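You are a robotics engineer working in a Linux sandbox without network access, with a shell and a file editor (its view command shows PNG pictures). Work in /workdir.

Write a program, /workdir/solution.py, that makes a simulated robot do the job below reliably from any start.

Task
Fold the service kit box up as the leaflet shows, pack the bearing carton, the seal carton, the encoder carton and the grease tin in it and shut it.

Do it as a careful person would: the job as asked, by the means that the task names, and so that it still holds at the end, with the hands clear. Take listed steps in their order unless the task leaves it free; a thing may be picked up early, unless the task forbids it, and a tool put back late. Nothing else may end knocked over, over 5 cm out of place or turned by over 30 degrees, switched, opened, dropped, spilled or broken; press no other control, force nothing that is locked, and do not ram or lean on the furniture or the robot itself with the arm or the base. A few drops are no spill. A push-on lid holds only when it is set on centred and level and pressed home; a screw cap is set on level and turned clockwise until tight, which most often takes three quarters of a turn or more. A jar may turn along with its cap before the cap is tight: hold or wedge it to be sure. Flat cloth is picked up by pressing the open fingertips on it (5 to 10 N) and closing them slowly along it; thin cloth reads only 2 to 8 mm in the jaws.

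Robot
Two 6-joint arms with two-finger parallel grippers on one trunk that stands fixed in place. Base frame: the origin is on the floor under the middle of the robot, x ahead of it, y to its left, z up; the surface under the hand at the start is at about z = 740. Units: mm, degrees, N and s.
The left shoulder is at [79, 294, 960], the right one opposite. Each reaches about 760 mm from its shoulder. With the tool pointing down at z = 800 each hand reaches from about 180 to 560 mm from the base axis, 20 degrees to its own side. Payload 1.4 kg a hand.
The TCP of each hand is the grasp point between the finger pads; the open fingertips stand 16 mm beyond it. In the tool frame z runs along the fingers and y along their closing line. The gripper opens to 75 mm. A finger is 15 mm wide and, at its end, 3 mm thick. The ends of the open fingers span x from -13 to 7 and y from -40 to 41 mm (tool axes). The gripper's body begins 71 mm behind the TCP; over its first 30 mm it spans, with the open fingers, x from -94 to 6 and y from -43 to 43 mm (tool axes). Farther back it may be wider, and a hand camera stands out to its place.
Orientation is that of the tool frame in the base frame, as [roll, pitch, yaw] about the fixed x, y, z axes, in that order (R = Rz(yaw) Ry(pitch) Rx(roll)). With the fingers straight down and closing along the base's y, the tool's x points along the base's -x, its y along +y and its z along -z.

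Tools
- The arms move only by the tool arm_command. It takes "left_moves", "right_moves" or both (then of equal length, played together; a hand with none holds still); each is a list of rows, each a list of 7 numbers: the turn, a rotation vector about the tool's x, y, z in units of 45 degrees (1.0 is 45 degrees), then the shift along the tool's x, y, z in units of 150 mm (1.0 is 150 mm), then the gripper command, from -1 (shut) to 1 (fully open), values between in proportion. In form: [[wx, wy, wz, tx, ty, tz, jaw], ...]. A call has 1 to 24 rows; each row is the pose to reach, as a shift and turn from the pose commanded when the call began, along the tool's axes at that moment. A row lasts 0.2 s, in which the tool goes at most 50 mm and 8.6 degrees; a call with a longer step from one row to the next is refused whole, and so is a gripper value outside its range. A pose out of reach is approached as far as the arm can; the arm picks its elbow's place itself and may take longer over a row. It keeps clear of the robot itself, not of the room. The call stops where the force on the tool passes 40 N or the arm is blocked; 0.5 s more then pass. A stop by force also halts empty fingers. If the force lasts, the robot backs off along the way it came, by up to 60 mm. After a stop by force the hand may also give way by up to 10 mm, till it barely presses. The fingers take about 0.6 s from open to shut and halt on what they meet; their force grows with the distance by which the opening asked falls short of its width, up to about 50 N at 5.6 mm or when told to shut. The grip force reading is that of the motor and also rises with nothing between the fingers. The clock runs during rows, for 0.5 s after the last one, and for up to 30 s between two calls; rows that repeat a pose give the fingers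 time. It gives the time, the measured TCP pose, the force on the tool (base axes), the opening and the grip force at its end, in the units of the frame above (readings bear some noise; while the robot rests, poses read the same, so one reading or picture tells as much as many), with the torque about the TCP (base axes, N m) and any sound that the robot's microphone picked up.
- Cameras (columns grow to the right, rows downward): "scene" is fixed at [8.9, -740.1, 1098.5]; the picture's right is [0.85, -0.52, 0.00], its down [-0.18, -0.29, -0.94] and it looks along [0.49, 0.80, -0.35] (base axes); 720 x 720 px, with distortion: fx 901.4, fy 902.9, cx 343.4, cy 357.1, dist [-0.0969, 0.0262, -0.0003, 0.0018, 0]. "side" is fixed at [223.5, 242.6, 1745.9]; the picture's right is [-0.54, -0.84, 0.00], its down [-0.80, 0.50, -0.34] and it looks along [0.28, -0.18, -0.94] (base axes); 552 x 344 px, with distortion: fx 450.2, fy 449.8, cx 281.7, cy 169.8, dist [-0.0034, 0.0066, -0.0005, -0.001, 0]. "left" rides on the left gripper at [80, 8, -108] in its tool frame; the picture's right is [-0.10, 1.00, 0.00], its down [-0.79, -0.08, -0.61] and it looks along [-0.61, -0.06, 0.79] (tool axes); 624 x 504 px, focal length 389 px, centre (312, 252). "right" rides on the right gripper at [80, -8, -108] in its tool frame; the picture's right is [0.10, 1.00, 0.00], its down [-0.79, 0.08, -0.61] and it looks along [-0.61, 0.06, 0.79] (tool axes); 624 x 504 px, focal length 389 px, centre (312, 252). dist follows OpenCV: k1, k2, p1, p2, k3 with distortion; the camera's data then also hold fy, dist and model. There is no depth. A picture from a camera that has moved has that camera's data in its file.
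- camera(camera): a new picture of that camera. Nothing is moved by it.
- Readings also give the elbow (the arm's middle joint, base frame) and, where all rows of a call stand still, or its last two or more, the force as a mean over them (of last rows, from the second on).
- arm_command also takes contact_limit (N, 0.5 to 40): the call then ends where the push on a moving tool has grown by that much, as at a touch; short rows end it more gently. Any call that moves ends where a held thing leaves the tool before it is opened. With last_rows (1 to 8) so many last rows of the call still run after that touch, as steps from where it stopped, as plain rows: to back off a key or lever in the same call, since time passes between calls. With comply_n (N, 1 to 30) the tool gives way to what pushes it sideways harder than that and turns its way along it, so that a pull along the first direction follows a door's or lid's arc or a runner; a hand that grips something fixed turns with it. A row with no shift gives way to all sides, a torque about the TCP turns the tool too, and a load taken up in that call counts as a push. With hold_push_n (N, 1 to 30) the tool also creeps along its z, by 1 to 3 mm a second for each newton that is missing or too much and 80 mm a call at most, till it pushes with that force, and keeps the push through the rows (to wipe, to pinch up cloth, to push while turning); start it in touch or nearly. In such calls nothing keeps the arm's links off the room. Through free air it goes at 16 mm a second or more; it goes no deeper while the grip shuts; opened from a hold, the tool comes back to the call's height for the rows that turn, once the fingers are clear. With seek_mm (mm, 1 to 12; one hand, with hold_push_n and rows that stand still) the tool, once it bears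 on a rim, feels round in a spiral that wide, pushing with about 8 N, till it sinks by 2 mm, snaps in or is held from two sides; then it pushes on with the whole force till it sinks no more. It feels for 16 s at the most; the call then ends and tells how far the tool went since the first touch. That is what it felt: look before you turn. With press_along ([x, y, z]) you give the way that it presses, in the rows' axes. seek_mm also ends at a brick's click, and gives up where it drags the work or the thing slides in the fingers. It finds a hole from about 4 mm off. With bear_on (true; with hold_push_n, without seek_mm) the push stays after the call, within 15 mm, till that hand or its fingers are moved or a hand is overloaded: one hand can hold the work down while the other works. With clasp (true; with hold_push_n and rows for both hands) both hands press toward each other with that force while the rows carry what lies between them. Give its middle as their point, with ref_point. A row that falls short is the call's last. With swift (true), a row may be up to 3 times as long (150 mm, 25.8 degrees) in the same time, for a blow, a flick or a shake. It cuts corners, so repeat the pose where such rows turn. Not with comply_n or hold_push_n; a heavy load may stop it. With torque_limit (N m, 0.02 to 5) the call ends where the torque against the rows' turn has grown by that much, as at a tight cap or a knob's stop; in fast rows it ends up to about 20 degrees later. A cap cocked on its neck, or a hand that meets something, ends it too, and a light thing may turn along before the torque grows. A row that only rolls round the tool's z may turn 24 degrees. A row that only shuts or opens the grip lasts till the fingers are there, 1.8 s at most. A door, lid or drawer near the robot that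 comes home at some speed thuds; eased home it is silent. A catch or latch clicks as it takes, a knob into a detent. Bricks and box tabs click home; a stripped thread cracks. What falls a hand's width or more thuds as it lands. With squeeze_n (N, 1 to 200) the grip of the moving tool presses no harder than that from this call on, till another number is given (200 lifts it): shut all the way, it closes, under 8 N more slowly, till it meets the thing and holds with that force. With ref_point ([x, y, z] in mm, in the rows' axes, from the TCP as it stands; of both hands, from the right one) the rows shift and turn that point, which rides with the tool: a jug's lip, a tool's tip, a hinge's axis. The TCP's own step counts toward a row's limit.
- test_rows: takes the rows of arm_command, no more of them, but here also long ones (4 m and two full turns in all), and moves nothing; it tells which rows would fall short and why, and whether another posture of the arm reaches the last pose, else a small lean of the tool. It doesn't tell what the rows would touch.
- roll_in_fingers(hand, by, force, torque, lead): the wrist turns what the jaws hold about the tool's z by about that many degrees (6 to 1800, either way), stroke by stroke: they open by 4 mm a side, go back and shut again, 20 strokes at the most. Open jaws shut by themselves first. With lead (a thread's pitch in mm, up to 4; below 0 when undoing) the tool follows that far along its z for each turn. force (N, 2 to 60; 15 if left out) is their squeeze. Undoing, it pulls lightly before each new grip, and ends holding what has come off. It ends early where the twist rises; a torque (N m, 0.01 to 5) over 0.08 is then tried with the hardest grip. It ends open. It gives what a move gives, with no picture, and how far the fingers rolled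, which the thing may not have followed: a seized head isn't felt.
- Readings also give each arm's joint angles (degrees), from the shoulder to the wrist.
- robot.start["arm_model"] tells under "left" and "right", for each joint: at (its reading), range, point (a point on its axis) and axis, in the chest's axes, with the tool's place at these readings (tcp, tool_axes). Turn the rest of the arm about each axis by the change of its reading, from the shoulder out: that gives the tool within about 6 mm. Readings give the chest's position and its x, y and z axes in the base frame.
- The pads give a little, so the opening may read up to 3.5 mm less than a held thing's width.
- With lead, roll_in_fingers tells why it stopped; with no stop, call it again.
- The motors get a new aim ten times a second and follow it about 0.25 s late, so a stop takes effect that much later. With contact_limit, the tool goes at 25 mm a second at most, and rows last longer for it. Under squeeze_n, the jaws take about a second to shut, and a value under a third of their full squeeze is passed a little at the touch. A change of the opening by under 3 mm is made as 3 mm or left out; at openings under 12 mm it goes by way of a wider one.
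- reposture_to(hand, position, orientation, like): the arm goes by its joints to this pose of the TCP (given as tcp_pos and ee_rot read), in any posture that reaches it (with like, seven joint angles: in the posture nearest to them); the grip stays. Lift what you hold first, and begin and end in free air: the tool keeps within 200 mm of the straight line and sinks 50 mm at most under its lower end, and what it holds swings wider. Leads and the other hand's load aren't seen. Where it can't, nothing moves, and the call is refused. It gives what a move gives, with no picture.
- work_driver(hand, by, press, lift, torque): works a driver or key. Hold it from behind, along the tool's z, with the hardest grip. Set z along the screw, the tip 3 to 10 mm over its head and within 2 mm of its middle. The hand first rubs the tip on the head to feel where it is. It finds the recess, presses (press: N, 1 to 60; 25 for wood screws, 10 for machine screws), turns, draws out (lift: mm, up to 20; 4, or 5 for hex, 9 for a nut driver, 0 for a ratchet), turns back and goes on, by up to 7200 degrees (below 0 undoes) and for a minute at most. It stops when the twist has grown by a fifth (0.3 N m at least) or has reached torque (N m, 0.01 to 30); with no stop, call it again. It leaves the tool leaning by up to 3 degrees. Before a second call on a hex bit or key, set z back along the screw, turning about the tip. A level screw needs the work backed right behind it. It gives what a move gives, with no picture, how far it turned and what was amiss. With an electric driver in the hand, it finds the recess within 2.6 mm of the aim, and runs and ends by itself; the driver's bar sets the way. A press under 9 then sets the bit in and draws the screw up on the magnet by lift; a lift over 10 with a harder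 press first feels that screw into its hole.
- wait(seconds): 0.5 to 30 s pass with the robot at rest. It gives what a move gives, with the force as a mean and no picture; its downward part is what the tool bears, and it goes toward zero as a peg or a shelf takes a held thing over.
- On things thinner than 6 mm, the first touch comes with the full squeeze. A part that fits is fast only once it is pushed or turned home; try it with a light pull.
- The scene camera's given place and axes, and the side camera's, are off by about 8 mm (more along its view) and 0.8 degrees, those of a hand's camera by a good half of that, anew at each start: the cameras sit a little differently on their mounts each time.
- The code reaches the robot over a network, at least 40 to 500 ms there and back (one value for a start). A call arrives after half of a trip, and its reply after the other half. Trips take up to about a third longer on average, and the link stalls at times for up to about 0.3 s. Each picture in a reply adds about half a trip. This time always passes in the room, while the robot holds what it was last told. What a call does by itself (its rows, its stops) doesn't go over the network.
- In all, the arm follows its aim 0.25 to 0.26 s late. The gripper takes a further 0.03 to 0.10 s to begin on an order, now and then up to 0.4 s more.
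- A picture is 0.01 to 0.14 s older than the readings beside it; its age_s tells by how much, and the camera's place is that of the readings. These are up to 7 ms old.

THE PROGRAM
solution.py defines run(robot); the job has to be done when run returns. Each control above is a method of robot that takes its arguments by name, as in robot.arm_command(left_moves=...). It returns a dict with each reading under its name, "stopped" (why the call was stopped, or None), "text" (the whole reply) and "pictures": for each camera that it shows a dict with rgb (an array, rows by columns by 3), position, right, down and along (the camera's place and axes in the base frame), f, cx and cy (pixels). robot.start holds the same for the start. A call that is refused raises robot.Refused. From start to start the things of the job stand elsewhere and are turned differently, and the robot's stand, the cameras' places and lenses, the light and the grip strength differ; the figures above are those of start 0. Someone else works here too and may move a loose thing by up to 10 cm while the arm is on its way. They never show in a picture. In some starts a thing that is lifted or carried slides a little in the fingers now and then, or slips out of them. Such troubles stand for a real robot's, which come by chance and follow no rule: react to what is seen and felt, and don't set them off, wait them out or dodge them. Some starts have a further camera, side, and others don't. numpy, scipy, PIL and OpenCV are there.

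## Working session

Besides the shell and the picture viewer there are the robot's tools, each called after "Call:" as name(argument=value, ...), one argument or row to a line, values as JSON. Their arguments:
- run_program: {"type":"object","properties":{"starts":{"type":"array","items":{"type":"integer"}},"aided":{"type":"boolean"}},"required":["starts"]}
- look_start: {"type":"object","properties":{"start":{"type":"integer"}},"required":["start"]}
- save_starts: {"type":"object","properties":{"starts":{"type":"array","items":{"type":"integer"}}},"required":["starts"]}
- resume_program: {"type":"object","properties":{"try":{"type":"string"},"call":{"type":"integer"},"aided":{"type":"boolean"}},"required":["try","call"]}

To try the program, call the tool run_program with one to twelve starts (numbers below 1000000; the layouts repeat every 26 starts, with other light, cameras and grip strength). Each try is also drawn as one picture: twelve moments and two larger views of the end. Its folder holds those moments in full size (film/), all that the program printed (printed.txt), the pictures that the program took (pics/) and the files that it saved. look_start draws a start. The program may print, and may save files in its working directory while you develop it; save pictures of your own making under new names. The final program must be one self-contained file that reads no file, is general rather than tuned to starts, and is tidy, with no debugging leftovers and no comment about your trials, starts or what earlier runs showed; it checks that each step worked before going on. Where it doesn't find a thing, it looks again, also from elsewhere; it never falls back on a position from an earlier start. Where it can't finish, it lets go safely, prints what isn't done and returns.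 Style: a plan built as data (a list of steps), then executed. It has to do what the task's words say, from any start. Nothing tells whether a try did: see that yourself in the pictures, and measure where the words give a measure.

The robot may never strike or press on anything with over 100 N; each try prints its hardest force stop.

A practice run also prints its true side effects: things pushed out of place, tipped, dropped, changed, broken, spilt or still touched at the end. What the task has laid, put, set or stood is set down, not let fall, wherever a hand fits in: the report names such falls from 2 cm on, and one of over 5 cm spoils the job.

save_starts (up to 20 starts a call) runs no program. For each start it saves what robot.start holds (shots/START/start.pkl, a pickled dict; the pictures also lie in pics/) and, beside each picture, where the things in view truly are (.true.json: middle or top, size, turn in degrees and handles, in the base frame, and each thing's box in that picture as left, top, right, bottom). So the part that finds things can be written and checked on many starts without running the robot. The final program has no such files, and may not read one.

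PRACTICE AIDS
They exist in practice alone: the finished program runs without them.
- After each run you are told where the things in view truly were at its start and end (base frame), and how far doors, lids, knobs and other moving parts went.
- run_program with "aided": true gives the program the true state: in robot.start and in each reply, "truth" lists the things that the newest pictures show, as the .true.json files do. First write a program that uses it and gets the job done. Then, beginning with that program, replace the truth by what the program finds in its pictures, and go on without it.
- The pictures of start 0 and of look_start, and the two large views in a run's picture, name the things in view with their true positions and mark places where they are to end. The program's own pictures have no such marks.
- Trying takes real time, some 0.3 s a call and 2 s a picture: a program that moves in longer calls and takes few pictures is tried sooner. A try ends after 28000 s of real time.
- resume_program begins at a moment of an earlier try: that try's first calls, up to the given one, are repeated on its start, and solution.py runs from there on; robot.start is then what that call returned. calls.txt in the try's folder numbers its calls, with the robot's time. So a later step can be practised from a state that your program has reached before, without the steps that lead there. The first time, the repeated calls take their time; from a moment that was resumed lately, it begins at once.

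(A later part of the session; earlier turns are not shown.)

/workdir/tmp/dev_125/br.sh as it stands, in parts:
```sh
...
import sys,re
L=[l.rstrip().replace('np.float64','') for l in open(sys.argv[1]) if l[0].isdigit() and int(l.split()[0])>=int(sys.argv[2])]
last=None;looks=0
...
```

```bash
cd /workdir; python3 - <<'EOF'
import glob,os,cv2,numpy as np
d='runs/127_start126/pics/'
names=['1121_left','1126_right','1144_right','1161_right','1180_right','1216_right','1236_left','1256_right','1273_right','1560_right','1577_right','1596_right','1616_right','1620_right','1621_left','1626_right']
t=[]
for n in names:
    im=cv2.resize(cv2.imread(d+n+'.png'),(480,388)); cv2.putText(im,n,(5,18),0,.6,(0,255,255),2); t.append(im)
cv2.imwrite('tmp/o.png',np.vstack([np.hstack(t[k:k+4]) for k in range(0,16,4)]))
names=['1100_scene','1145_scene','1162_scene','1181_scene','1199_scene','1217_scene','1234_scene','1257_scene','1274_scene','1348_scene','1507_scene','1538_scene','1561_scene','1578_scene','1597_scene','1624_scene']
t=[]
for n in names:
    im=cv2.resize(cv2.imread(d+n+'.png')[230:530,260:660],(480,360),interpolation=cv2.INTER_CUBIC); cv2.putText(im,n,(5,18),0,.6,(0,255,255),2); t.append(im)
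cv2.imwrite('tmp/o2.png',np.vstack([np.hstack(t[k:k+4]) for k in range(0,16,4)]))
EOF
```

```text
(no output)
```

View /workdir/tmp/o.png

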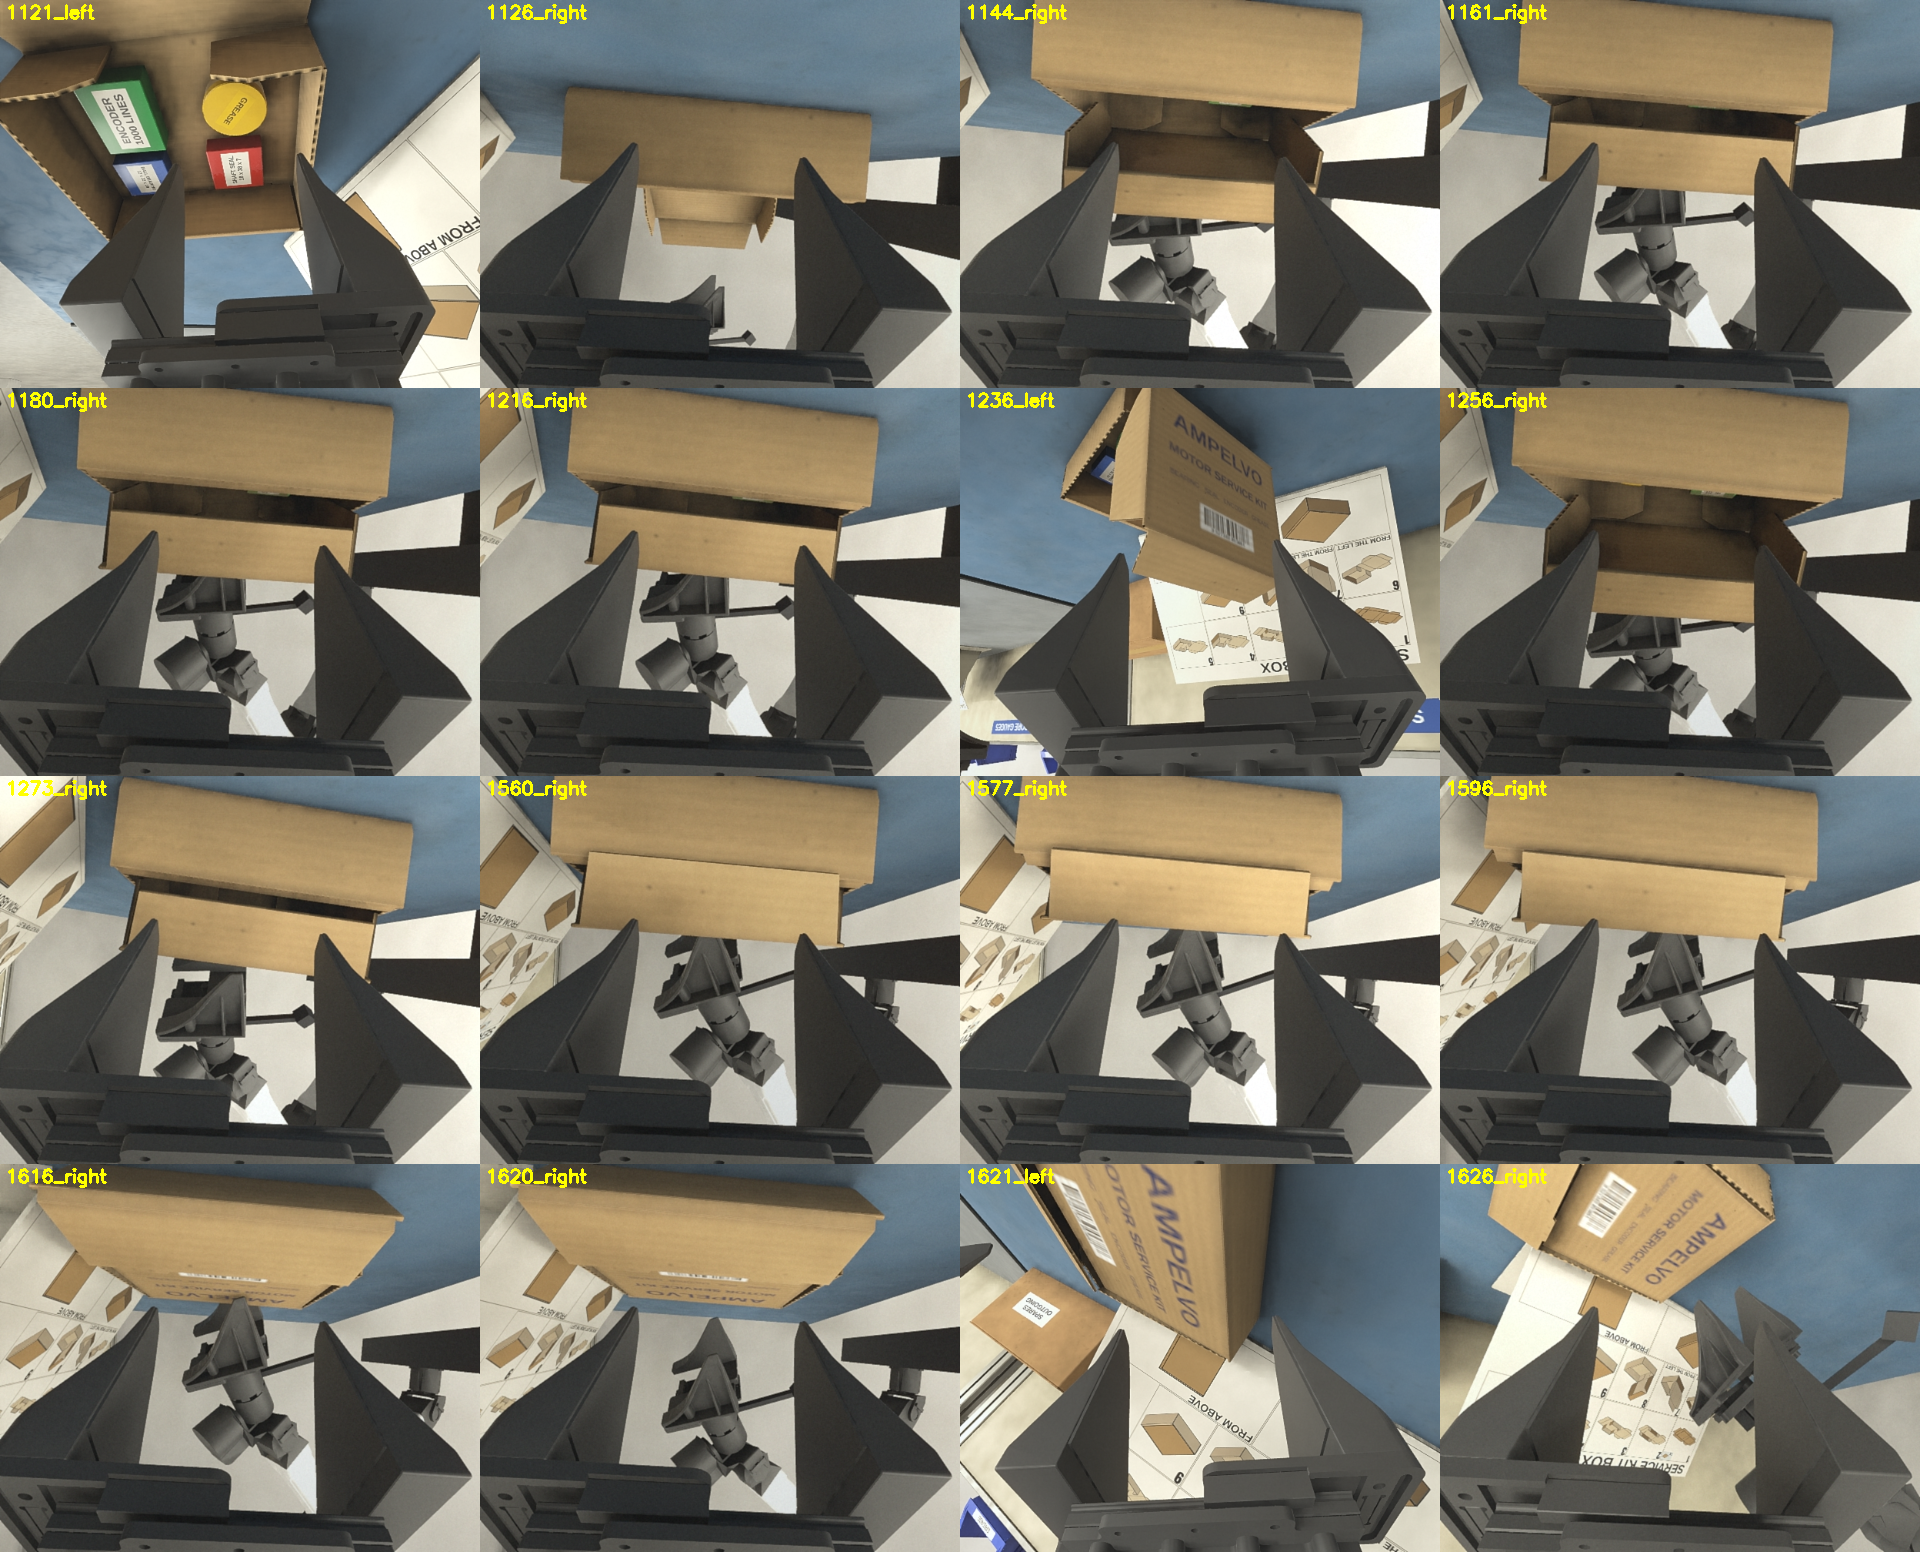

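View /workdir/tmp/o2.png

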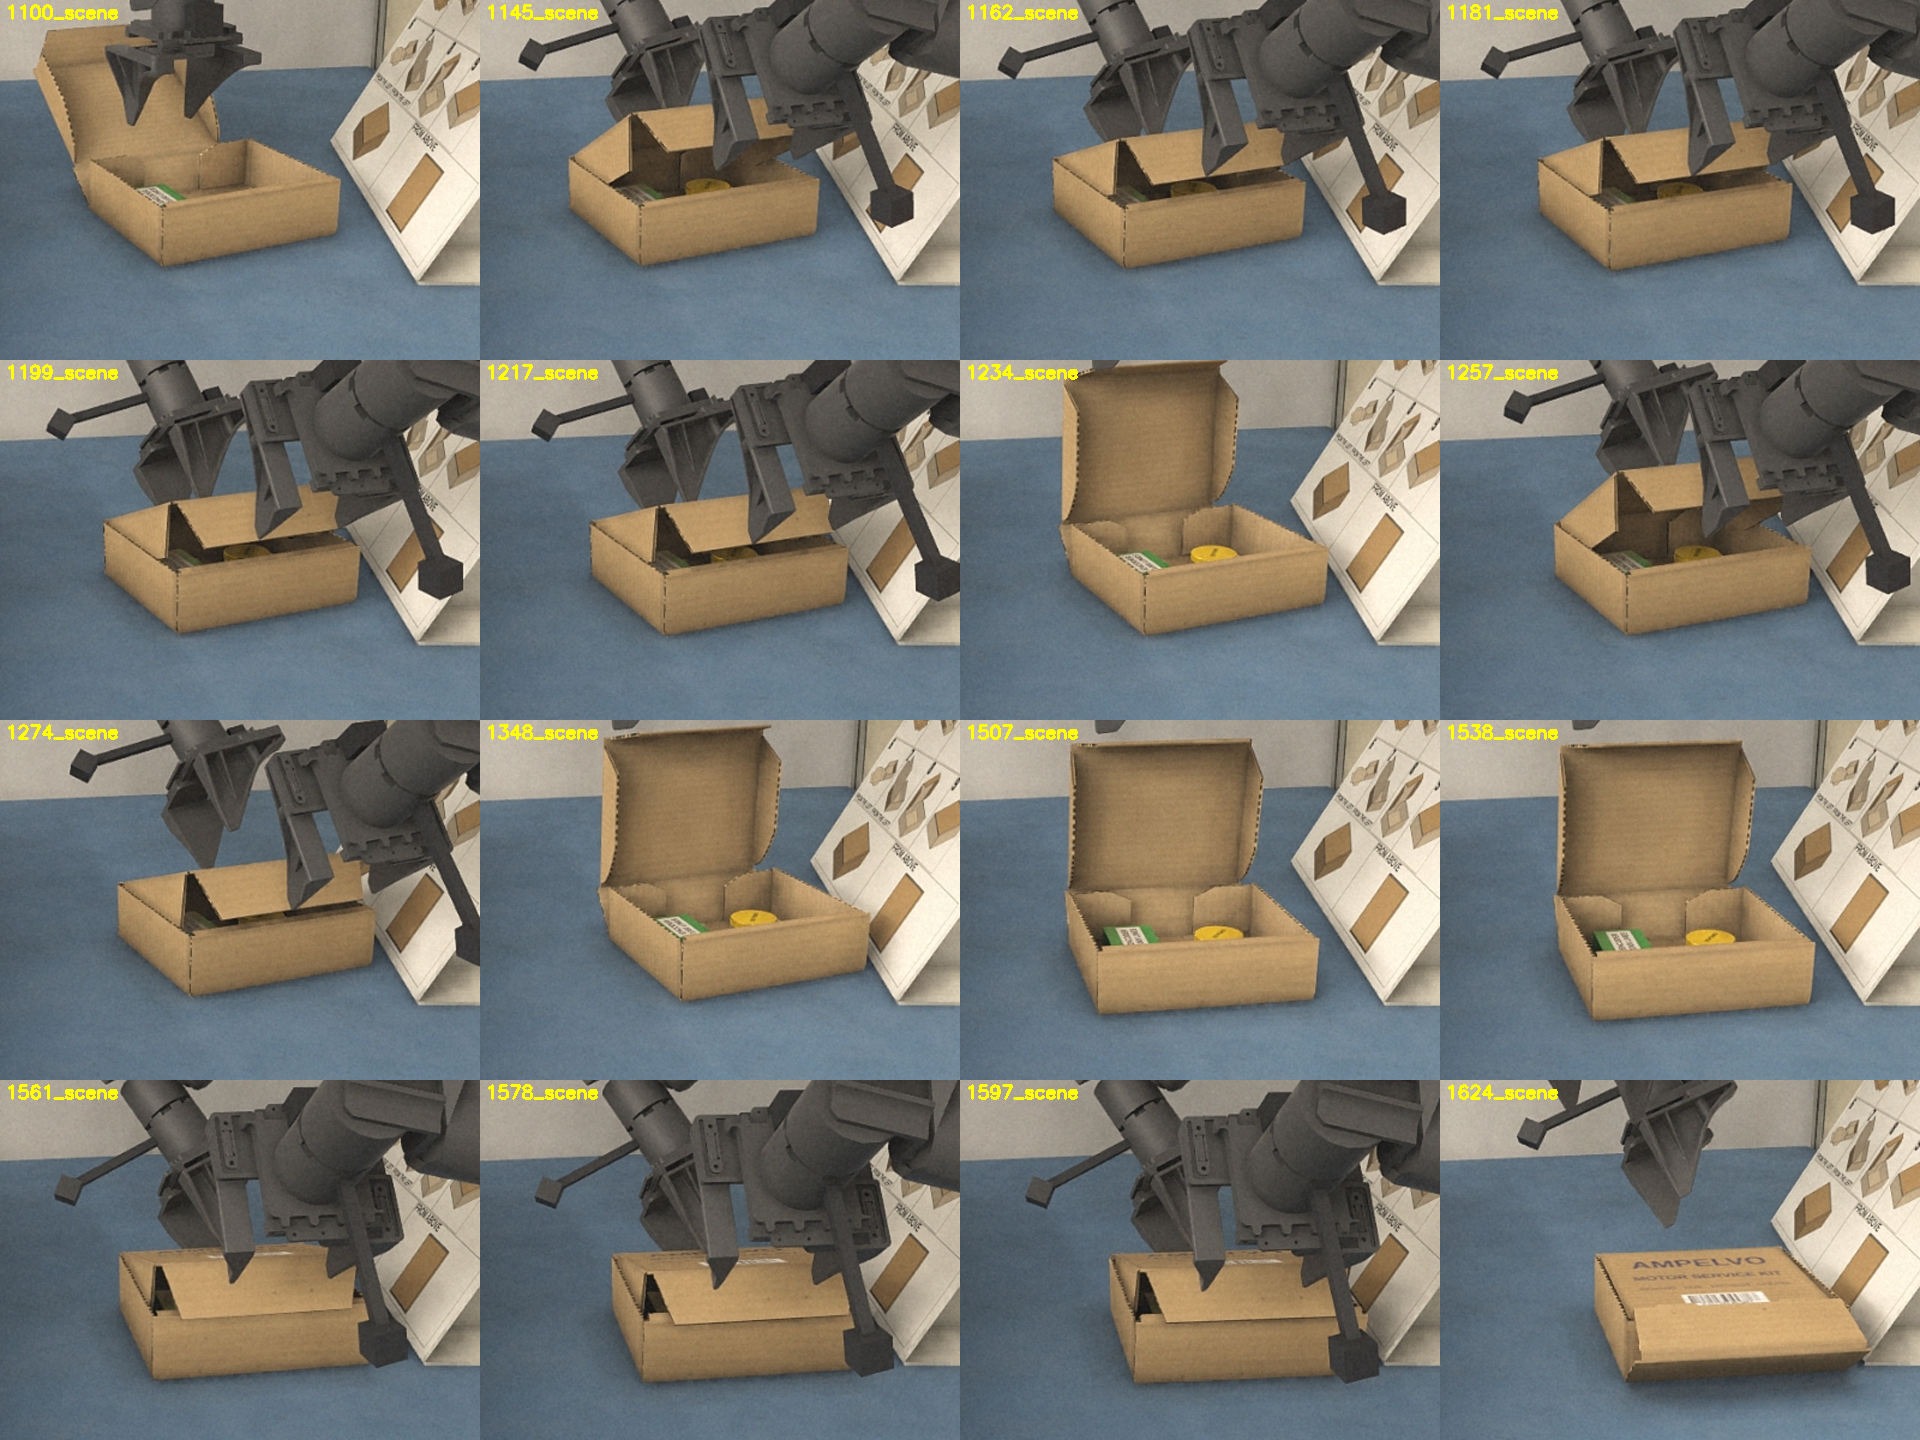

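```bash
cd /workdir; for f in $(ls -d runs/12[0-6]_start*/trace.txt runs/11[5-9]_start*/trace.txt 2>/dev/null); do if grep -q "== shut lid" $f; then echo "$(basename $(dirname $f)) tucks=$(grep -c 'tuck 171' $f) $(grep -m1 -A1 '== shut lid' $f | tr '\n' ' ' | sed 's/np.float64//g; s/look.*box/box/; s/d(.*//' | cut -c1-130)"; fi; done; cat dev/p5_belief.py | sed -n 1,260p
```

```text
116_start1 tucks=1 940 == shut lid [('left', (0, -1, 10), 0.5), ('right', [], 0.1)] 943 box 330,-53,-1 
116_start11 tucks=2 934 == shut lid [('left', (0, -1, 10), 0.4), ('right', [], 0.2)] 937 box 428,-83,0 
116_start14 tucks=1 940 == shut lid [('left', (0, -1, 10), 0.5), ('right', [], 0.1)] 943 box 456,-77,0 
116_start8 tucks=7 1075 == shut lid [('left', (0, -1, 10), 0.4), ('right', [], 0.2)] 1078 box 428,-81,0 
118_start8 tucks=0 1077 == shut lid [('left', (0, -1, 10), 0.4), ('right', [], 0.2)] 1080 box 428,-81,0 
119_start8 tucks=1 1077 == shut lid [('left', (0, -1, 10), 0.4), ('right', [], 0.2)] 1080 box 429,-81,0 
121_start16 tucks=1 947 == shut lid [('left', (0, -1, 10), 0.5), ('right', [], 0.1)] 950 box 404,-46,-1 
121_start18 tucks=1 940 == shut lid [('left', (0, -1, 25), 0.7), ('right', [], 0.1)] 943 box 432,-3,0 
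121_start20 tucks=1 1025 == shut lid [('left', (0, -1, 25), 0.7), ('right', [], 0.1)] 1028 box 381,-83,-16 
121_start23 tucks=8 908 == shut lid [('left', (0, -1, 10), 0.5), ('right', [], 0.1)] 910 box 456,-80,2 
121_start24 tucks=1 940 == shut lid [('right', (0, 1, 10), 0.5), ('left', [], 0.1)] 943 box 478,-37,165 
121_start6 tucks=1 974 == shut lid [('right', (0, 1, 10), 0.5), ('left', [], 1.2)] 976 box 430,42,164 
121_start7 tucks=1 995 == shut lid [('right', (0, 1, 10), 0.4), ('left', [], 0.1)] 1000 box 482,-35,166 
122_start26 tucks=1 935 == shut lid [('left', (0, -1, 10), 0.4), ('right', [], 0.1)] 938 box 458,-40,0 
122_start27 tucks=1 1023 == shut lid [('left', (0, -1, 10), 0.4), ('right', [], 0.2)] 1026 box 358,-82,0 
122_start28 tucks=1 927 == shut lid [('left', (30, -1, 10), 0.9), ('right', [], 0.3)] 930 box 408,-1,15 
122_start30 tucks=1 876 == shut lid [('right', (0, 1, 10), 0.5), ('left', [], 0.3)] 880 box 482,0,164 
122_start36 tucks=14 957 == shut lid [('right', (0, 1, 10), 0.5), ('left', [], 0.1)] 961 box 353,40,179 
122_start39 tucks=1 1113 == shut lid [('left', (0, -1, 25), 0.7), ('right', [], 0.0)] 1116 box 485,38,0 
122_start40 tucks=1 1032 == shut lid [('left', (0, -1, 10), 0.5), ('right', [], 0.2)] 1035 box 455,-83,-0 
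122_start45 tucks=1 1036 == shut lid [('left', (0, -1, 10), 0.5), ('right', [], 0.1)] 1039 box 381,-82,-0 
122_start47 tucks=1 1009 == shut lid [('left', (0, -1, 10), 0.5), ('right', [], 0.1)] 1012 box 433,-35,-1 
122_start49 tucks=1 893 == shut lid [('left', (0, -1, 10), 0.5), ('right', [], 0.1)] 896 box 406,-43,1 
123_start57 tucks=1 990 == shut lid [('left', (0, -1, 10), 0.6), ('right', [], 0.1)] 993 box 406,-41,0 
123_start61 tucks=1 989 == shut lid [('left', (0, -1, 10), 1.0), ('right', [], 0.1)] 992 box 431,79,16 
123_start62 tucks=1 1021 == shut lid [('right', (-30, 1, 10), 1.0), ('left', [], 0.3)] 1025 box 406,4,166 
123_start63 tucks=4 1015 == shut lid [('left', (0, -1, 10), 0.5), ('right', [], 0.3)] 1018 box 431,-5,14 
123_start64 tucks=1 1099 == shut lid [('left', (0, -1, 10), 0.5), ('right', [], 0.7)] 1102 box 454,-42,14 
123_start65 tucks=1 1044 == shut lid [('left', (0, -1, 25), 0.7), ('right', [], 0.0)] 1046 box 482,41,1 
123_start74 tucks=1 992 == shut lid [('left', (0, -1, 10), 0.4), ('right', [], 0.1)] 994 box 453,-83,0 
124_start103 tucks=1 1025 == shut lid [('left', (0, -1, 10), 0.6), ('right', [], 0.1)] 1028 box 433,41,15 
124_start78 tucks=1 1049 == shut lid [('left', (0, -1, 40), 1.5), ('right', [], 0.1)] 1052 box 382,80,-14 
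124_start81 tucks=1 898 == shut lid [('left', (0, -1, 10), 0.6), ('right', [], 0.1)] 901 box 358,-40,-0 
124_start82 tucks=0 840 == shut lid [('right', (0, 1, 10), 0.5), ('left', [], 2.2)] 842 box 504,6,165 
124_start86 tucks=1 1023 == shut lid [('left', (0, -1, 10), 0.4), ('right', [], 0.2)] 1025 box 456,-80,1 
124_start88 tucks=1 955 == shut lid [('right', (0, 1, 10), 0.6), ('left', [], 0.1)] 957 box 455,43,180 
124_start89 tucks=1 1026 == shut lid [('left', (0, -1, 10), 0.4), ('right', [], 0.2)] 1028 box 478,-82,1 
124_start91 tucks=1 955 == shut lid [('left', (0, -1, 10), 0.4), ('right', [], 0.1)] 958 box 430,40,15 
124_start92 tucks=1 1004 == shut lid [('left', (0, -1, 10), 0.5), ('right', [], 0.3)] 1007 box 433,1,15 
124_start93 tucks=1 1015 == shut lid [('left', (0, -1, 10), 0.5), ('right', [], 0.3)] 1018 box 432,1,15 
124_start95 tucks=1 970 == shut lid [('left', (0, -1, 10), 0.6), ('right', [], 0.2)] 973 box 407,-83,-0 
126_start106 tucks=1 935 == shut lid [('left', (0, -1, 10), 0.4), ('right', [], 0.2)] 937 box 434,1,15 
126_start111 tucks=1 974 == shut lid [('right', (0, 1, 10), 0.4), ('left', [], 0.9)] 978 box 459,43,166 
126_start116 tucks=1 1061 == shut lid [('left', (30, -1, 10), 1.0), ('right', [], 0.2)] 1064 box 407,-1,15 
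126_start117 tucks=1 1126 == shut lid [('left', (0, -1, 10), 0.4), ('right', [], 0.1)] 1129 box 382,-40,0 
126_start118 tucks=1 1095 == shut lid [('left', (0, -1, 10), 0.5), ('right', [], 0.1)] 1098 box 407,-42,0 
126_start120 tucks=3 988 == shut lid [('left', (0, -1, 10), 0.5), ('right', [], 0.2)] 991 box 431,-0,15 
126_start121 tucks=1 919 == shut lid [('left', (0, -1, 10), 0.6), ('right', [], 0.1)] 922 box 403,-79,-0 
126_start122 tucks=1 1014 == shut lid [('left', (0, -1, 10), 0.5), ('right', [], 0.1)] 1017 box 433,-42,0 
126_start123 tucks=1 1019 == shut lid [('left', (0, -1, 10), 0.5), ('right', [], 0.1)] 1022 box 406,-42,-0 
126_start124 tucks=1 1061 == shut lid [('left', (0, -1, 10), 0.4), ('right', [], 0.1)] 1064 box 383,-40,0 
126_start125 tucks=1 1142 == shut lid [('left', (0, -1, 10), 0.5), ('right', [], 0.1)] 1144 box 430,-37,0 


# ------------------------------------------------------------------ belief
# One Kalman filter holds the errors of the arms and cameras, the box's place and its folds.

BLOCK = {"left": np.s_[0:18], "right": np.s_[18:36], "scene": np.s_[36:42], "side": np.s_[42:48],
         "blur": np.s_[48:54], "place": np.s_[54:57], "folds": np.s_[57:57 + len(PANELS)]}
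FOLD = {name: 57 + k for k, name in enumerate(PANELS)}
ARM_DOUBT = vec(1, 1.5, 1.5, 2.5, 2.5, 2, 6, 6, 5, 0.7, 0.9, 0.4, 3.5, 3.5, 4.5, 0.4, 0.4, 0.4)
CAMERA_DOUBT = vec(6, 6, 9, 0.6, 0.6, 0.6)
PICTURE_DOUBT = vec(0.3, 0.3, 0.3, 0.1, 0.1, 0.1)
DRIFT = vec(0.05, 0.08, 0.08, 0.15, 0.15, 0.1)  # what the error model leaves out, for 30 degrees that a joint has gone
FINGER_APEX = np.array([[4.1, -39.5, TIP], [4.1, 39.5, TIP]])


def carried_by():
    """For each pair of panels, whether the first turns with the second's crease."""
    names = list(PANELS)
    table = np.zeros((len(names), len(names)))
    for k, name in enumerate(names):
        while name != "floor":
            table[k, names.index(name)] = 1
            name = PANELS[name].parent
    return table


CARRIED_BY = carried_by()


def family(*names):
    """Panels and all that hang on them."""
    return [n for n, row in zip(PANELS, CARRIED_BY) if row[np.isin(list(PANELS), names)].any()]


def named(folds):
    """The creases in a table of ranges. Those that share a key are folded alike."""
    return [str(name) for key in folds for name in np.ravel(key)]


def edges_of(names):
    return np.isin(list(PANELS), names)[EDGE_PANEL]


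class Belief:
    def __init__(self, body):
        self.body, self.casts, self.mounts, self.seen_at, self.fast = body, {}, {}, {}, ()
        self.x = np.zeros(BLOCK["folds"].stop)
        self.cov = np.diag(np.r_[ARM_DOUBT, ARM_DOUBT, CAMERA_DOUBT, CAMERA_DOUBT, PICTURE_DOUBT,
                                 30, 30, 10, np.full(len(PANELS), 0.2)] ** 2)
        for h, arm in body.arms.items():
            c = Camera.of(body.robot.start["pictures"][h])
            self.mounts[h] = arm.read_axes.T @ (c.position - arm.read_tcp), arm.read_axes.T @ c.axes
            self.seen_at[h] = arm.q

    @property
    def box(self):
        return self.box_of(self.x)

    @staticmethod
    def box_of(x):
        return Box(x[54:56].copy(), x[56], dict(zip(PANELS, x[BLOCK["folds"]])))

    def assume(self, index, value, doubt):
        self.x[index] = value
        self.cov[index, :] = self.cov[:, index] = 0
        index = np.arange(len(self.x))[index]
        self.cov[index, index] = np.square(doubt)

    def expect_place(self, box, doubt):
        self.assume(BLOCK["place"], (*box.centre, box.yaw), (doubt, doubt, doubt / 3))

    def loosen(self, index, doubt):
        index = np.arange(len(self.x))[index]
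        self.cov[index, index] += np.square(doubt)

    def view(self, name, picture=None):
        view = View(name, picture or self.body.picture(name), self.casts)
        if name in HANDS:
            place, axes = self.mounts[name]
            tool = view.given.axes @ axes.T
            view.q = inverse(name, view.given.position - tool @ place, tool)
            way = np.sqrt(np.abs(view.q - self.seen_at[name]) / 30)
            self.loosen(BLOCK[name], np.r_[way * DRIFT, np.zeros(12)])
            self.seen_at[name] = view.q
            if self.body.arms[name].width > OPEN - 1:
                self.learn_mount(view)
        view.camera = self.camera(view, self.x)
        return view

    def camera(self, view, x):
        error, camera = x[BLOCK[view.name]], view.given
        if view.name in HANDS:
            (tcp, tool), (place, axes) = true_pose(view.name, view.q, error), self.mounts[view.name]
            camera = replace(camera, position=tcp + tool @ place, axes=tool @ axes)
        return camera.moved(error[-6:])

    def learn_mount(self, view):
        """Place a hand's camera by where it sees the open fingertips."""
        place, axes = self.mounts[view.name]
        camera = replace(view.given, position=place, axes=axes)
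        found = fingertips(view, camera.project(FINGER_APEX))
        if found is None:
            return
        mount = np.arange(len(self.x))[BLOCK[view.name]][-6:]
        tips = lambda change: camera.moved(change).project(FINGER_APEX).ravel()
        slope = np.zeros((4, len(self.x)))
        slope[:, mount] = np.transpose([tips(self.x[mount] + e) - tips(self.x[mount]) for e in np.eye(6)])
        gain = self.cov @ slope.T @ np.linalg.inv(slope @ self.cov @ slope.T + 1.5 ** 2 * np.eye(4))
        self.x = self.x + gain @ (found.ravel() - tips(self.x[mount]))
        self.cov = self.cov - gain @ slope @ self.cov

    def slopes(self, view, x, panels, places, normals):
        """Pixels of points on the box, and how they move along their normals with the state."""
        box, steady = self.box_of(x), self.camera(view, x)
        camera, points = steady.moved(x[BLOCK["blur"]]), placed(box, panels, places)
        pixels = camera.project(points)
        local = np.column_stack([normals * camera.focal, -(normals * (pixels - camera.centre)).sum(1)])
        pull = local @ camera.axes.T / np.maximum(camera.depth(points), 10)[:, None]
        about = lambda centre: np.radians(np.cross(points - centre, pull))
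        by_camera = -np.hstack([pull, about(camera.position)])
        slope = np.zeros((len(points), len(x)))
        for k in range(len(x))[BLOCK[view.name]]:
            other = self.camera(view, x + 0.01 * (np.arange(len(x)) == k))
            slope[:, k] = by_camera @ np.r_[other.position - steady.position, turn_of(other.axes @ steady.axes.T)] / 0.01
        slope[:, BLOCK["blur"]] = np.hstack([by_camera[:, :3] @ camera.axes, by_camera[:, 3:] @ camera.axes])
        slope[:, BLOCK["place"]] = np.column_stack([pull[:, :2], about(box.at(0, 0))[:, 2]])
        for k, (name, (r, t)) in enumerate(list(box.frames().items())[1:]):
            slope[:, FOLD[name]] = about(r @ PANELS[name].pivot + t) @ r @ PANELS[name].axis * CARRIED_BY[panels, k]
        return pixels, slope

    def fit(self, view, reaches=(24, 16, 10, 6, 4, 3), without=(), seeming=None):
        """Draw the model onto a picture's edges, beginning where the box seems to lie if that is given."""
        self.assume(BLOCK["blur"], 0, PICTURE_DOUBT)
        prior, x = np.linalg.inv(self.cov), self.x.copy()
        information, chosen = prior, ~edges_of(without)
        for reach in (8,) * bool(seeming) + reaches:
            view.camera = self.camera(view, x).moved(x[BLOCK["blur"]])
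            panels, places, found, normals = outline(view, seeming) if seeming else match_outline(view, self.box_of(x), reach, chosen)
            if len(found) < 8:
                break
            for _ in range(2):
                pixels, slope = self.slopes(view, x, panels, places, normals)
                miss, scale = ((pixels - found) * normals).sum(1), max(0.7, reach / 4)
                weight = 1 / (scale ** 2 + (0 * miss if seeming else miss ** 2)) / 4
                information = prior + slope.T @ (slope * weight[:, None])
                x = x - np.linalg.solve(information, slope.T @ (weight * miss) + prior @ (x - self.x))
            seeming = None
        self.x, self.cov = x, np.linalg.inv(information)
        view.camera = self.camera(view, x).moved(x[BLOCK["blur"]])

    def seeming_place(self, views, span, turn):
        """Where in the neighbourhood of its last place the box's shape fits the card in the pictures best."""
        box, sights = self.box, [(view, view.evidence("card")) for view in views]
        for span, turn, cell, step in ((span, turn, 5, 4), (15, 4, 2, 1)):
            centre, yaw, _ = locate(sights, box.solids(), box.centre, box.yaw + np.arange(-turn, turn + 1, step), span, cell)
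            box = replace(box, centre=centre, yaw=yaw)
        return box

    def refresh(self, views):
        for view in views:
            view.camera = self.camera(view, self.x)
        for hand, arm in self.body.arms.items():
            arm.error = self.x[BLOCK[hand]][:12].copy()

    def misfit(self, views):
        """The share of the model's outline that the pictures speak against."""
        right, wrong = np.sum([agreement(view, self.box) for view in views], 0)
        return wrong / (right + wrong + 15)

    def search(self, views, places, span, turn):
        """Find the box anew around one of several places. Returns the misfit."""
        x, cov, results = self.x, self.cov, []
        for place in places:
            self.x, self.cov = x.copy(), cov.copy()
            self.expect_place(place, 25)
            self.refresh(views)
            self.expect_place(self.seeming_place(views, span, turn), 25)
            for view in views:
                self.refresh([view])
                self.fit(view, (16, 10, 6, 4, 3), seeming=self.seeming_place([view], 110, 8))
            self.refresh(views)
            results.append((self.misfit(views), self.x, self.cov))
        misfit, self.x, self.cov = min(results, key=lambda result: result[0])
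        self.refresh(views)
        return misfit

    def scan(self, views, folds):
        """Try each crease's angles through its range, and take those that explain the pictures best. Unseen, it stays as it was."""
        names, counts = named(folds), [np.size(key) for key in folds]
        trials = [np.repeat(t, counts) for t in product(*(np.arange(low, high + 1.0, 2.5 * len(folds)) for low, high in folds.values()))]
        boxes = [self.box.folded(dict(zip(names, trial))) for trial in trials]
        changes = np.abs(trials - self.x[[FOLD[name] for name in names]]).sum(1)
        best = trials[np.argmax(sum(likeness(view, boxes, edges_of(family(*names))) for view in views) - 0.05 * changes)]
        self.assume([FOLD[name] for name in names], best, 2.0 * len(folds))

    def recheck(self, views, names):
        """See whether any of the creases has been unfolded."""
        for name in names:
            angles = self.box.angles[name] - np.r_[0, np.arange(30, self.box.angles[name] + 12, 10)]
            scores = sum(likeness(view, [self.box.folded({name: a}) for a in angles], edges_of(family(name))) for view in views)
            if scores.max() > scores[0] + 40:
                self.assume([FOLD[name]], angles[scores.argmax()], 6.0)

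    def follow(self, views, folds, moved):
        """Bring the belief up to date with new pictures. Returns the misfit."""
        self.loosen(BLOCK["place"], (moved, moved, moved / 3))
        self.loosen(BLOCK["folds"], 0.3 * (self.x[BLOCK["folds"]] > 5) * ~np.isin(list(PANELS), self.fast))
        if folds:
            for view in views:
                self.fit(view, without=family(*named(folds)))
            self.refresh(views)
            self.scan(views, folds)
        for view in views:
            self.fit(view, (8, 5, 3) if folds else (24, 16, 10, 6, 4, 3))
        self.refresh(views)
        return self.misfit(views)
```

```bash
cd /workdir; grep -n "ARM_BASE =" dev/*.py; sed -n '/^class Roll/,$p' dev/p7c_hem.py | head -90; cat dev/replay.py | head -60; tail -8 runs/126_start120/trace.txt | cut -c1-200; ls runs/126_start120/look_* | sort -t_ -k4 -n | tail -3
```

```text
dev/p1_math.py:74:ARM_BASE = {"left": vec(60, 300, 960), "right": vec(60, -300, 960)}
class Roll(FrontStep):
    """Stand the front wall up, roll its inner wall in over the ears, and press the tabs home."""
    LEAN = -20.0
    # The hand's roll, the outer fingertip's height, the opening, and how hard the hand pushes inward and down.
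    CLOSING = ((-66, 36, 66, 8, 2), (-54, 31, 62, 6, 3), (-43, 29, 59, 3, 4), (-30, 26, 54, 1, 6), (-16, 23, 47, 1, 8),
               (-4, 20, 37, 3, 10), (0, 15, 30, 5, 12), (0, 9, 25, 6, 14))
    # The opening, the squeeze that brings the tabs over their slots, and the press on the wall's top.
    LATCHING = ((0, 50, 0), (0, 13, 0), (0, 13, 12), (0, 13, 22), (0, 13, 33), (15, 13, 30), (24, 13, 26))

    @staticmethod
    def raising(box, crease):
        """The outer fingertip stands the front wall up, while the inner one passes over the inner wall."""
        path, rest = [], np.clip(box.angles["front"], 22, 60)
        for wall in [*np.linspace(rest, 80, 8), 85]:
            normal, push = crease.ray(wall + 90), min(0.16 * (wall - rest), 0.06 * wall + 1.7)
            force = push * (normal - np.interp(wall, (45, 65), (0, 0.45)) * crease.ray(wall))
            path.append(Goal(crease.point + 45 * crease.ray(wall) - 1.5 * normal, crease.axes(-61 - wall / 12), OPEN, crease.outer_tip(OPEN), force))
        return [path[0].shifted(40 * crease.out)] + path

    def closing(self, crease):
        """The outer fingertip backs the front wall. The hand rolls about it and the jaws close,
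        so that the inner fingertip bears on the inner wall's face and takes it round and down over the ears."""
        path = []
        for roll, high, width, inward, press in self.CLOSING:
            outer, axes = crease.point + high * EZ + CARD * crease.out, crease.axes(roll)
            span = axes @ (crease.inner_tip(width) - crease.outer_tip(width))
            force = -max(inward, 7 * bool(self.tries)) * crease.out - press * EZ
            path.append(Goal(outer, axes, width, crease.outer_tip(width), force, np.cross(span, -press * EZ) / 1000))
        return path

    def latching(self, box, crease, jaw, press=0.0):
        """The hand leans over till its body bears on the wall's top."""
        axes, tips, heel = Crease(box, "front", *crease.stance[:2], self.LEAN).axes(0), vec(-5, 0, TIP), vec(-94, 0, -71)
        lever = axes @ (heel - tips)
        return Goal(crease.point + (WALL + 3 - lever[2]) * EZ - 3.5 * crease.out, axes, jaw, tips,
                    -press * EZ - 4 * crease.out, np.cross(lever, -press * EZ) / 1000)

    def touched(self):
        return FRONT_PANELS

    def outcome(self, box):
        return box.folded({**dict.fromkeys(FRONT_PANELS, 89.5), "top": 81, "inner": 98})

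    def progress(self, job):
        return 0.0

    def done(self, job):
        return job.box.angles["front"] > 84 and job.box.angles["top"] + job.box.angles["inner"] > 165

    def workers(self, job, box):
        ways = []
        for camera, lean, hand in product((1, -1), (-8, 0, 8, 20, 32), HANDS):
            crease = Crease(box, "front", -40 * camera, camera, lean)
            up, close = self.raising(box, crease), self.closing(crease)
            goals = [up[0].shifted(20 * EZ + 15 * crease.out), up[1], up[-1], close[0], close[4], close[-1],
                     self.latching(box, crease, 10, 30), wall_grip(crease, self.outcome(box), 40).shifted(60 * EZ)]
            ways.append(Way(hand, goals, abs(lean) / 60, crease))
        return ways

    def act(self, job, worker, helper):
        hand, arm, down = worker.hand, job.arms[worker.hand], pin(job, helper)
        job.approach(worker)
        box, crease = job.box, worker.detail.on(job.box)

        def check():
            tip = arm.at(crease.outer_tip(arm.width)) - crease.point
            if tip[2] > WALL - 2 or tip @ crease.out < -8:
                raise Trouble("the fingertip has slipped over the wall's top")

        start, *path = self.raising(box, crease)
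        shift, turn = job.aim(hand, start), 0.0
        for goal in path:
            shift = shift + 0.6 * braced(job, hand, [goal], shift, down, step=12)
            job.note("", hand, crease)
        job.ck()
        job.body.sounds.clear()
        for goal in self.closing(crease):
            for _ in range(3):
                check()
                told = goal.shifted(shift, axes=rot(crease.axis, turn) @ goal.axes)
                job.follow({hand: [told], helper.hand: [bracing(down, goal.force)]}, step=15, squeeze_n=35)
                miss, lag = job.miss(hand, goal), turn_of(goal.axes @ arm.pose()[1].T) @ crease.axis
                shift, turn = np.clip(shift + 0.5 * miss, -30, 30), np.clip(turn + 0.6 * lag, -14, 14)
                job.note("w%.0f" % goal.jaw, hand, crease)
                if np.radians(lag) * goal.jaw - miss[2] < 5 and miss @ crease.out > -5:
                    break
        check()
        job.ck()
        leant = self.latching(box, crease, 25).shifted(5 * EZ)
        job.follow({hand: [goal.slack().shifted(shift * LEVEL / 2), leant], helper.hand: [down]}, step=15)
"""Offline replay of a try's pictures."""
import sys,glob,pickle,os,time,cv2,numpy as np
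sys.path.insert(0,'/workdir/dev')
for f in ['p1_math','p1b_shape','p2_robot','p3_box','p4_see','p5_belief','p5b_find','p6_plan']+sorted(os.path.basename(p)[:-3] for p in glob.glob('/workdir/dev/p7*.py'))+['dbg','x3']: exec(compile(open(f'/workdir/dev/{f}.py').read(),f,'exec'))
import util
np.set_printoptions(precision=1,suppress=True,linewidth=190)
class Replay:
    Refused=ValueError
    def __init__(s,run):
        s.dir=glob.glob(f'/workdir/runs/{run}')[0]; s.log={e[0]:e for e in pickle.load(open(s.dir+'/log.pkl','rb'))}; s.n=min(s.log)-1
        files=sorted((f for f in glob.glob(s.dir+'/pics/*.png') if not os.path.basename(f).startswith('000_')),key=lambda f:int(os.path.basename(f).split('_')[0]))
        cams=[n for n,e in s.log.items() if e[1]=='camera']; s.files=dict(zip(cams[::-1],files[::-1]))
        i=int(s.dir.split('start')[1].split('_')[0]); s.start=util.load(i%26); s.start['truth']=list(util.truth(i%26).values())
        for c in list(s.start['pictures']):
            if os.path.exists(f'{s.dir}/pics/000_{c}.png'): s.start['pictures'][c]=util.loadpic(f'{s.dir}/pics/000_{c}.png')
    def pic(s,n):
        c,p=next(iter(s.log[n][3].items())); assert c in s.files[n]; return c,dict(p,rgb=cv2.imread(s.files[n])[...,::-1].copy())
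    def arm_command(s,**k): s.n+=1; return s.log[s.n][2]
    def camera(s,camera):
        n=s.n+1
        if n in s.log and s.log[n][1]=='camera' and camera in s.log[n][3]: s.n=n
        else:
            n=[m for m in s.files if camera in s.log[m][3] and abs(m-s.n)<=4 and all(s.log[j][1]=='camera' for j in range(min(m,s.n),max(m,s.n)+1))]
            if not n: raise Trouble('no such picture: '+camera)
            n=n[0]
        return dict(s.log[n][2],pictures=dict([s.pic(n)]))
    def job(s):
        os.chdir('/workdir/tmp'); spy=Spy(s); j=Job(spy); j.spy=spy; return j
def overlay(v,box,colour=(255,0,255),im=None):
    if im is None: im=picture_of(v)
    panels,places,pixel,normal,_=edge_lines(v,box); ok=box.first_hit(v.camera.position,placed(box,panels,places)-v.camera.position)>.99
    for p in pixel[ok]: cv2.circle(im,tuple((p*8).astype(int)),7,colour,-1,cv2.LINE_AA,3)
    return im
_init=View.__init__
def _keep(s,name,picture,casts): _init(s,name,picture,casts); s.raw=picture['rgb']
View.__init__=_keep
def picture_of(v):
    c=v.given; im=np.ascontiguousarray(v.raw).copy()
    return cv2.undistort(im,np.array([[c.focal[0],0,c.centre[0]],[0,c.focal[1],c.centre[1]],[0,0,1]]),c.distortion) if c.distortion.any() else im
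def crop(v,box,im,size=(624,504)):
    if v.name in HANDS: return im
    p=v.camera.project(box.outline()); c=(p.min(0)+p.max(0))/2; z=min(size/(np.ptp(p,axis=0)+30)); return cv2.warpAffine(im,np.array([[z,0,size[0]/2-z*c[0]],[0,z,size[1]/2-z*c[1]]]),size)
from snaps import sheet
1058   tuck 162 107 [array([ 1., -3.,  1.]), array([ 1.,  0., -3.])] [array([-4., -0., -0.]), array([-7.,  5.,  4.])] llw=94 l=69 lf=114 lbe=90 bw=89 rlw=92 ls=90 lfe=90 rbe=90 fw=90 wt=76 iw=102 rs=8
1059   tuck 166 104 [array([-1., -0., -1.]), array([-0., -1., -0.])] [array([-4., -1.,  0.]), array([-3.,  3.,  4.])] llw=94 l=73 lf=110 lbe=90 bw=90 rlw=92 ls=90 lfe=90 rbe=90 fw=90 wt=76 iw=102 rs=8
1060   tuck 168 103 [array([-2.,  2., -1.]), array([ 0., -3.,  7.])] [array([-7., -0.,  2.]), array([-3.,  2.,  3.])] llw=94 l=85 lf=92 lbe=89 bw=87 rlw=92 ls=90 lfe=90 rbe=89 fw=90 wt=76 iw=102 rs=89
1061   tuck 171 96 [array([-3.,  2.,  0.]), array([-0., -4.,  8.])] [array([ 7., -0., -0.]), array([-3.,  0.,  4.])] llw=94 l=89 lf=90 lbe=90 bw=88 rlw=92 ls=90 lfe=90 rbe=90 fw=90 wt=76 iw=102 rs=89 
1066 look r ba,li [[-3, -2, 0]] [(132, 0), (339, 0)] box 445,-22,14 d(-8,-0,0.5) s-=90 s+=89 fe-=90 fe+=90 be-=90(-5) be+=90(+3) fr=90 to=76(+4) in=102(-5) ba=88(+3) li=94(-6) w-=94 w+=92 fl=85(+3)  t
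1070 look rl ba,li [[0, 0, 0], [2, -2, 0]] [(154, 0), (122, 0), (387, 0)] box 444,-22,14 d(-9,0,0.7) s-=90 s+=89 fe-=90 fe+=90 be-=90(-5) be+=90(+3) fr=90 to=76(+4) in=102(-5) ba=88 li=94(-3) w-=94 w+
1070 CHECKPOINT 1070
1070 LEFT []
runs/126_start120/look_985.pkl
runs/126_start120/look_990.pkl
runs/126_start120/look_995.pkl
```

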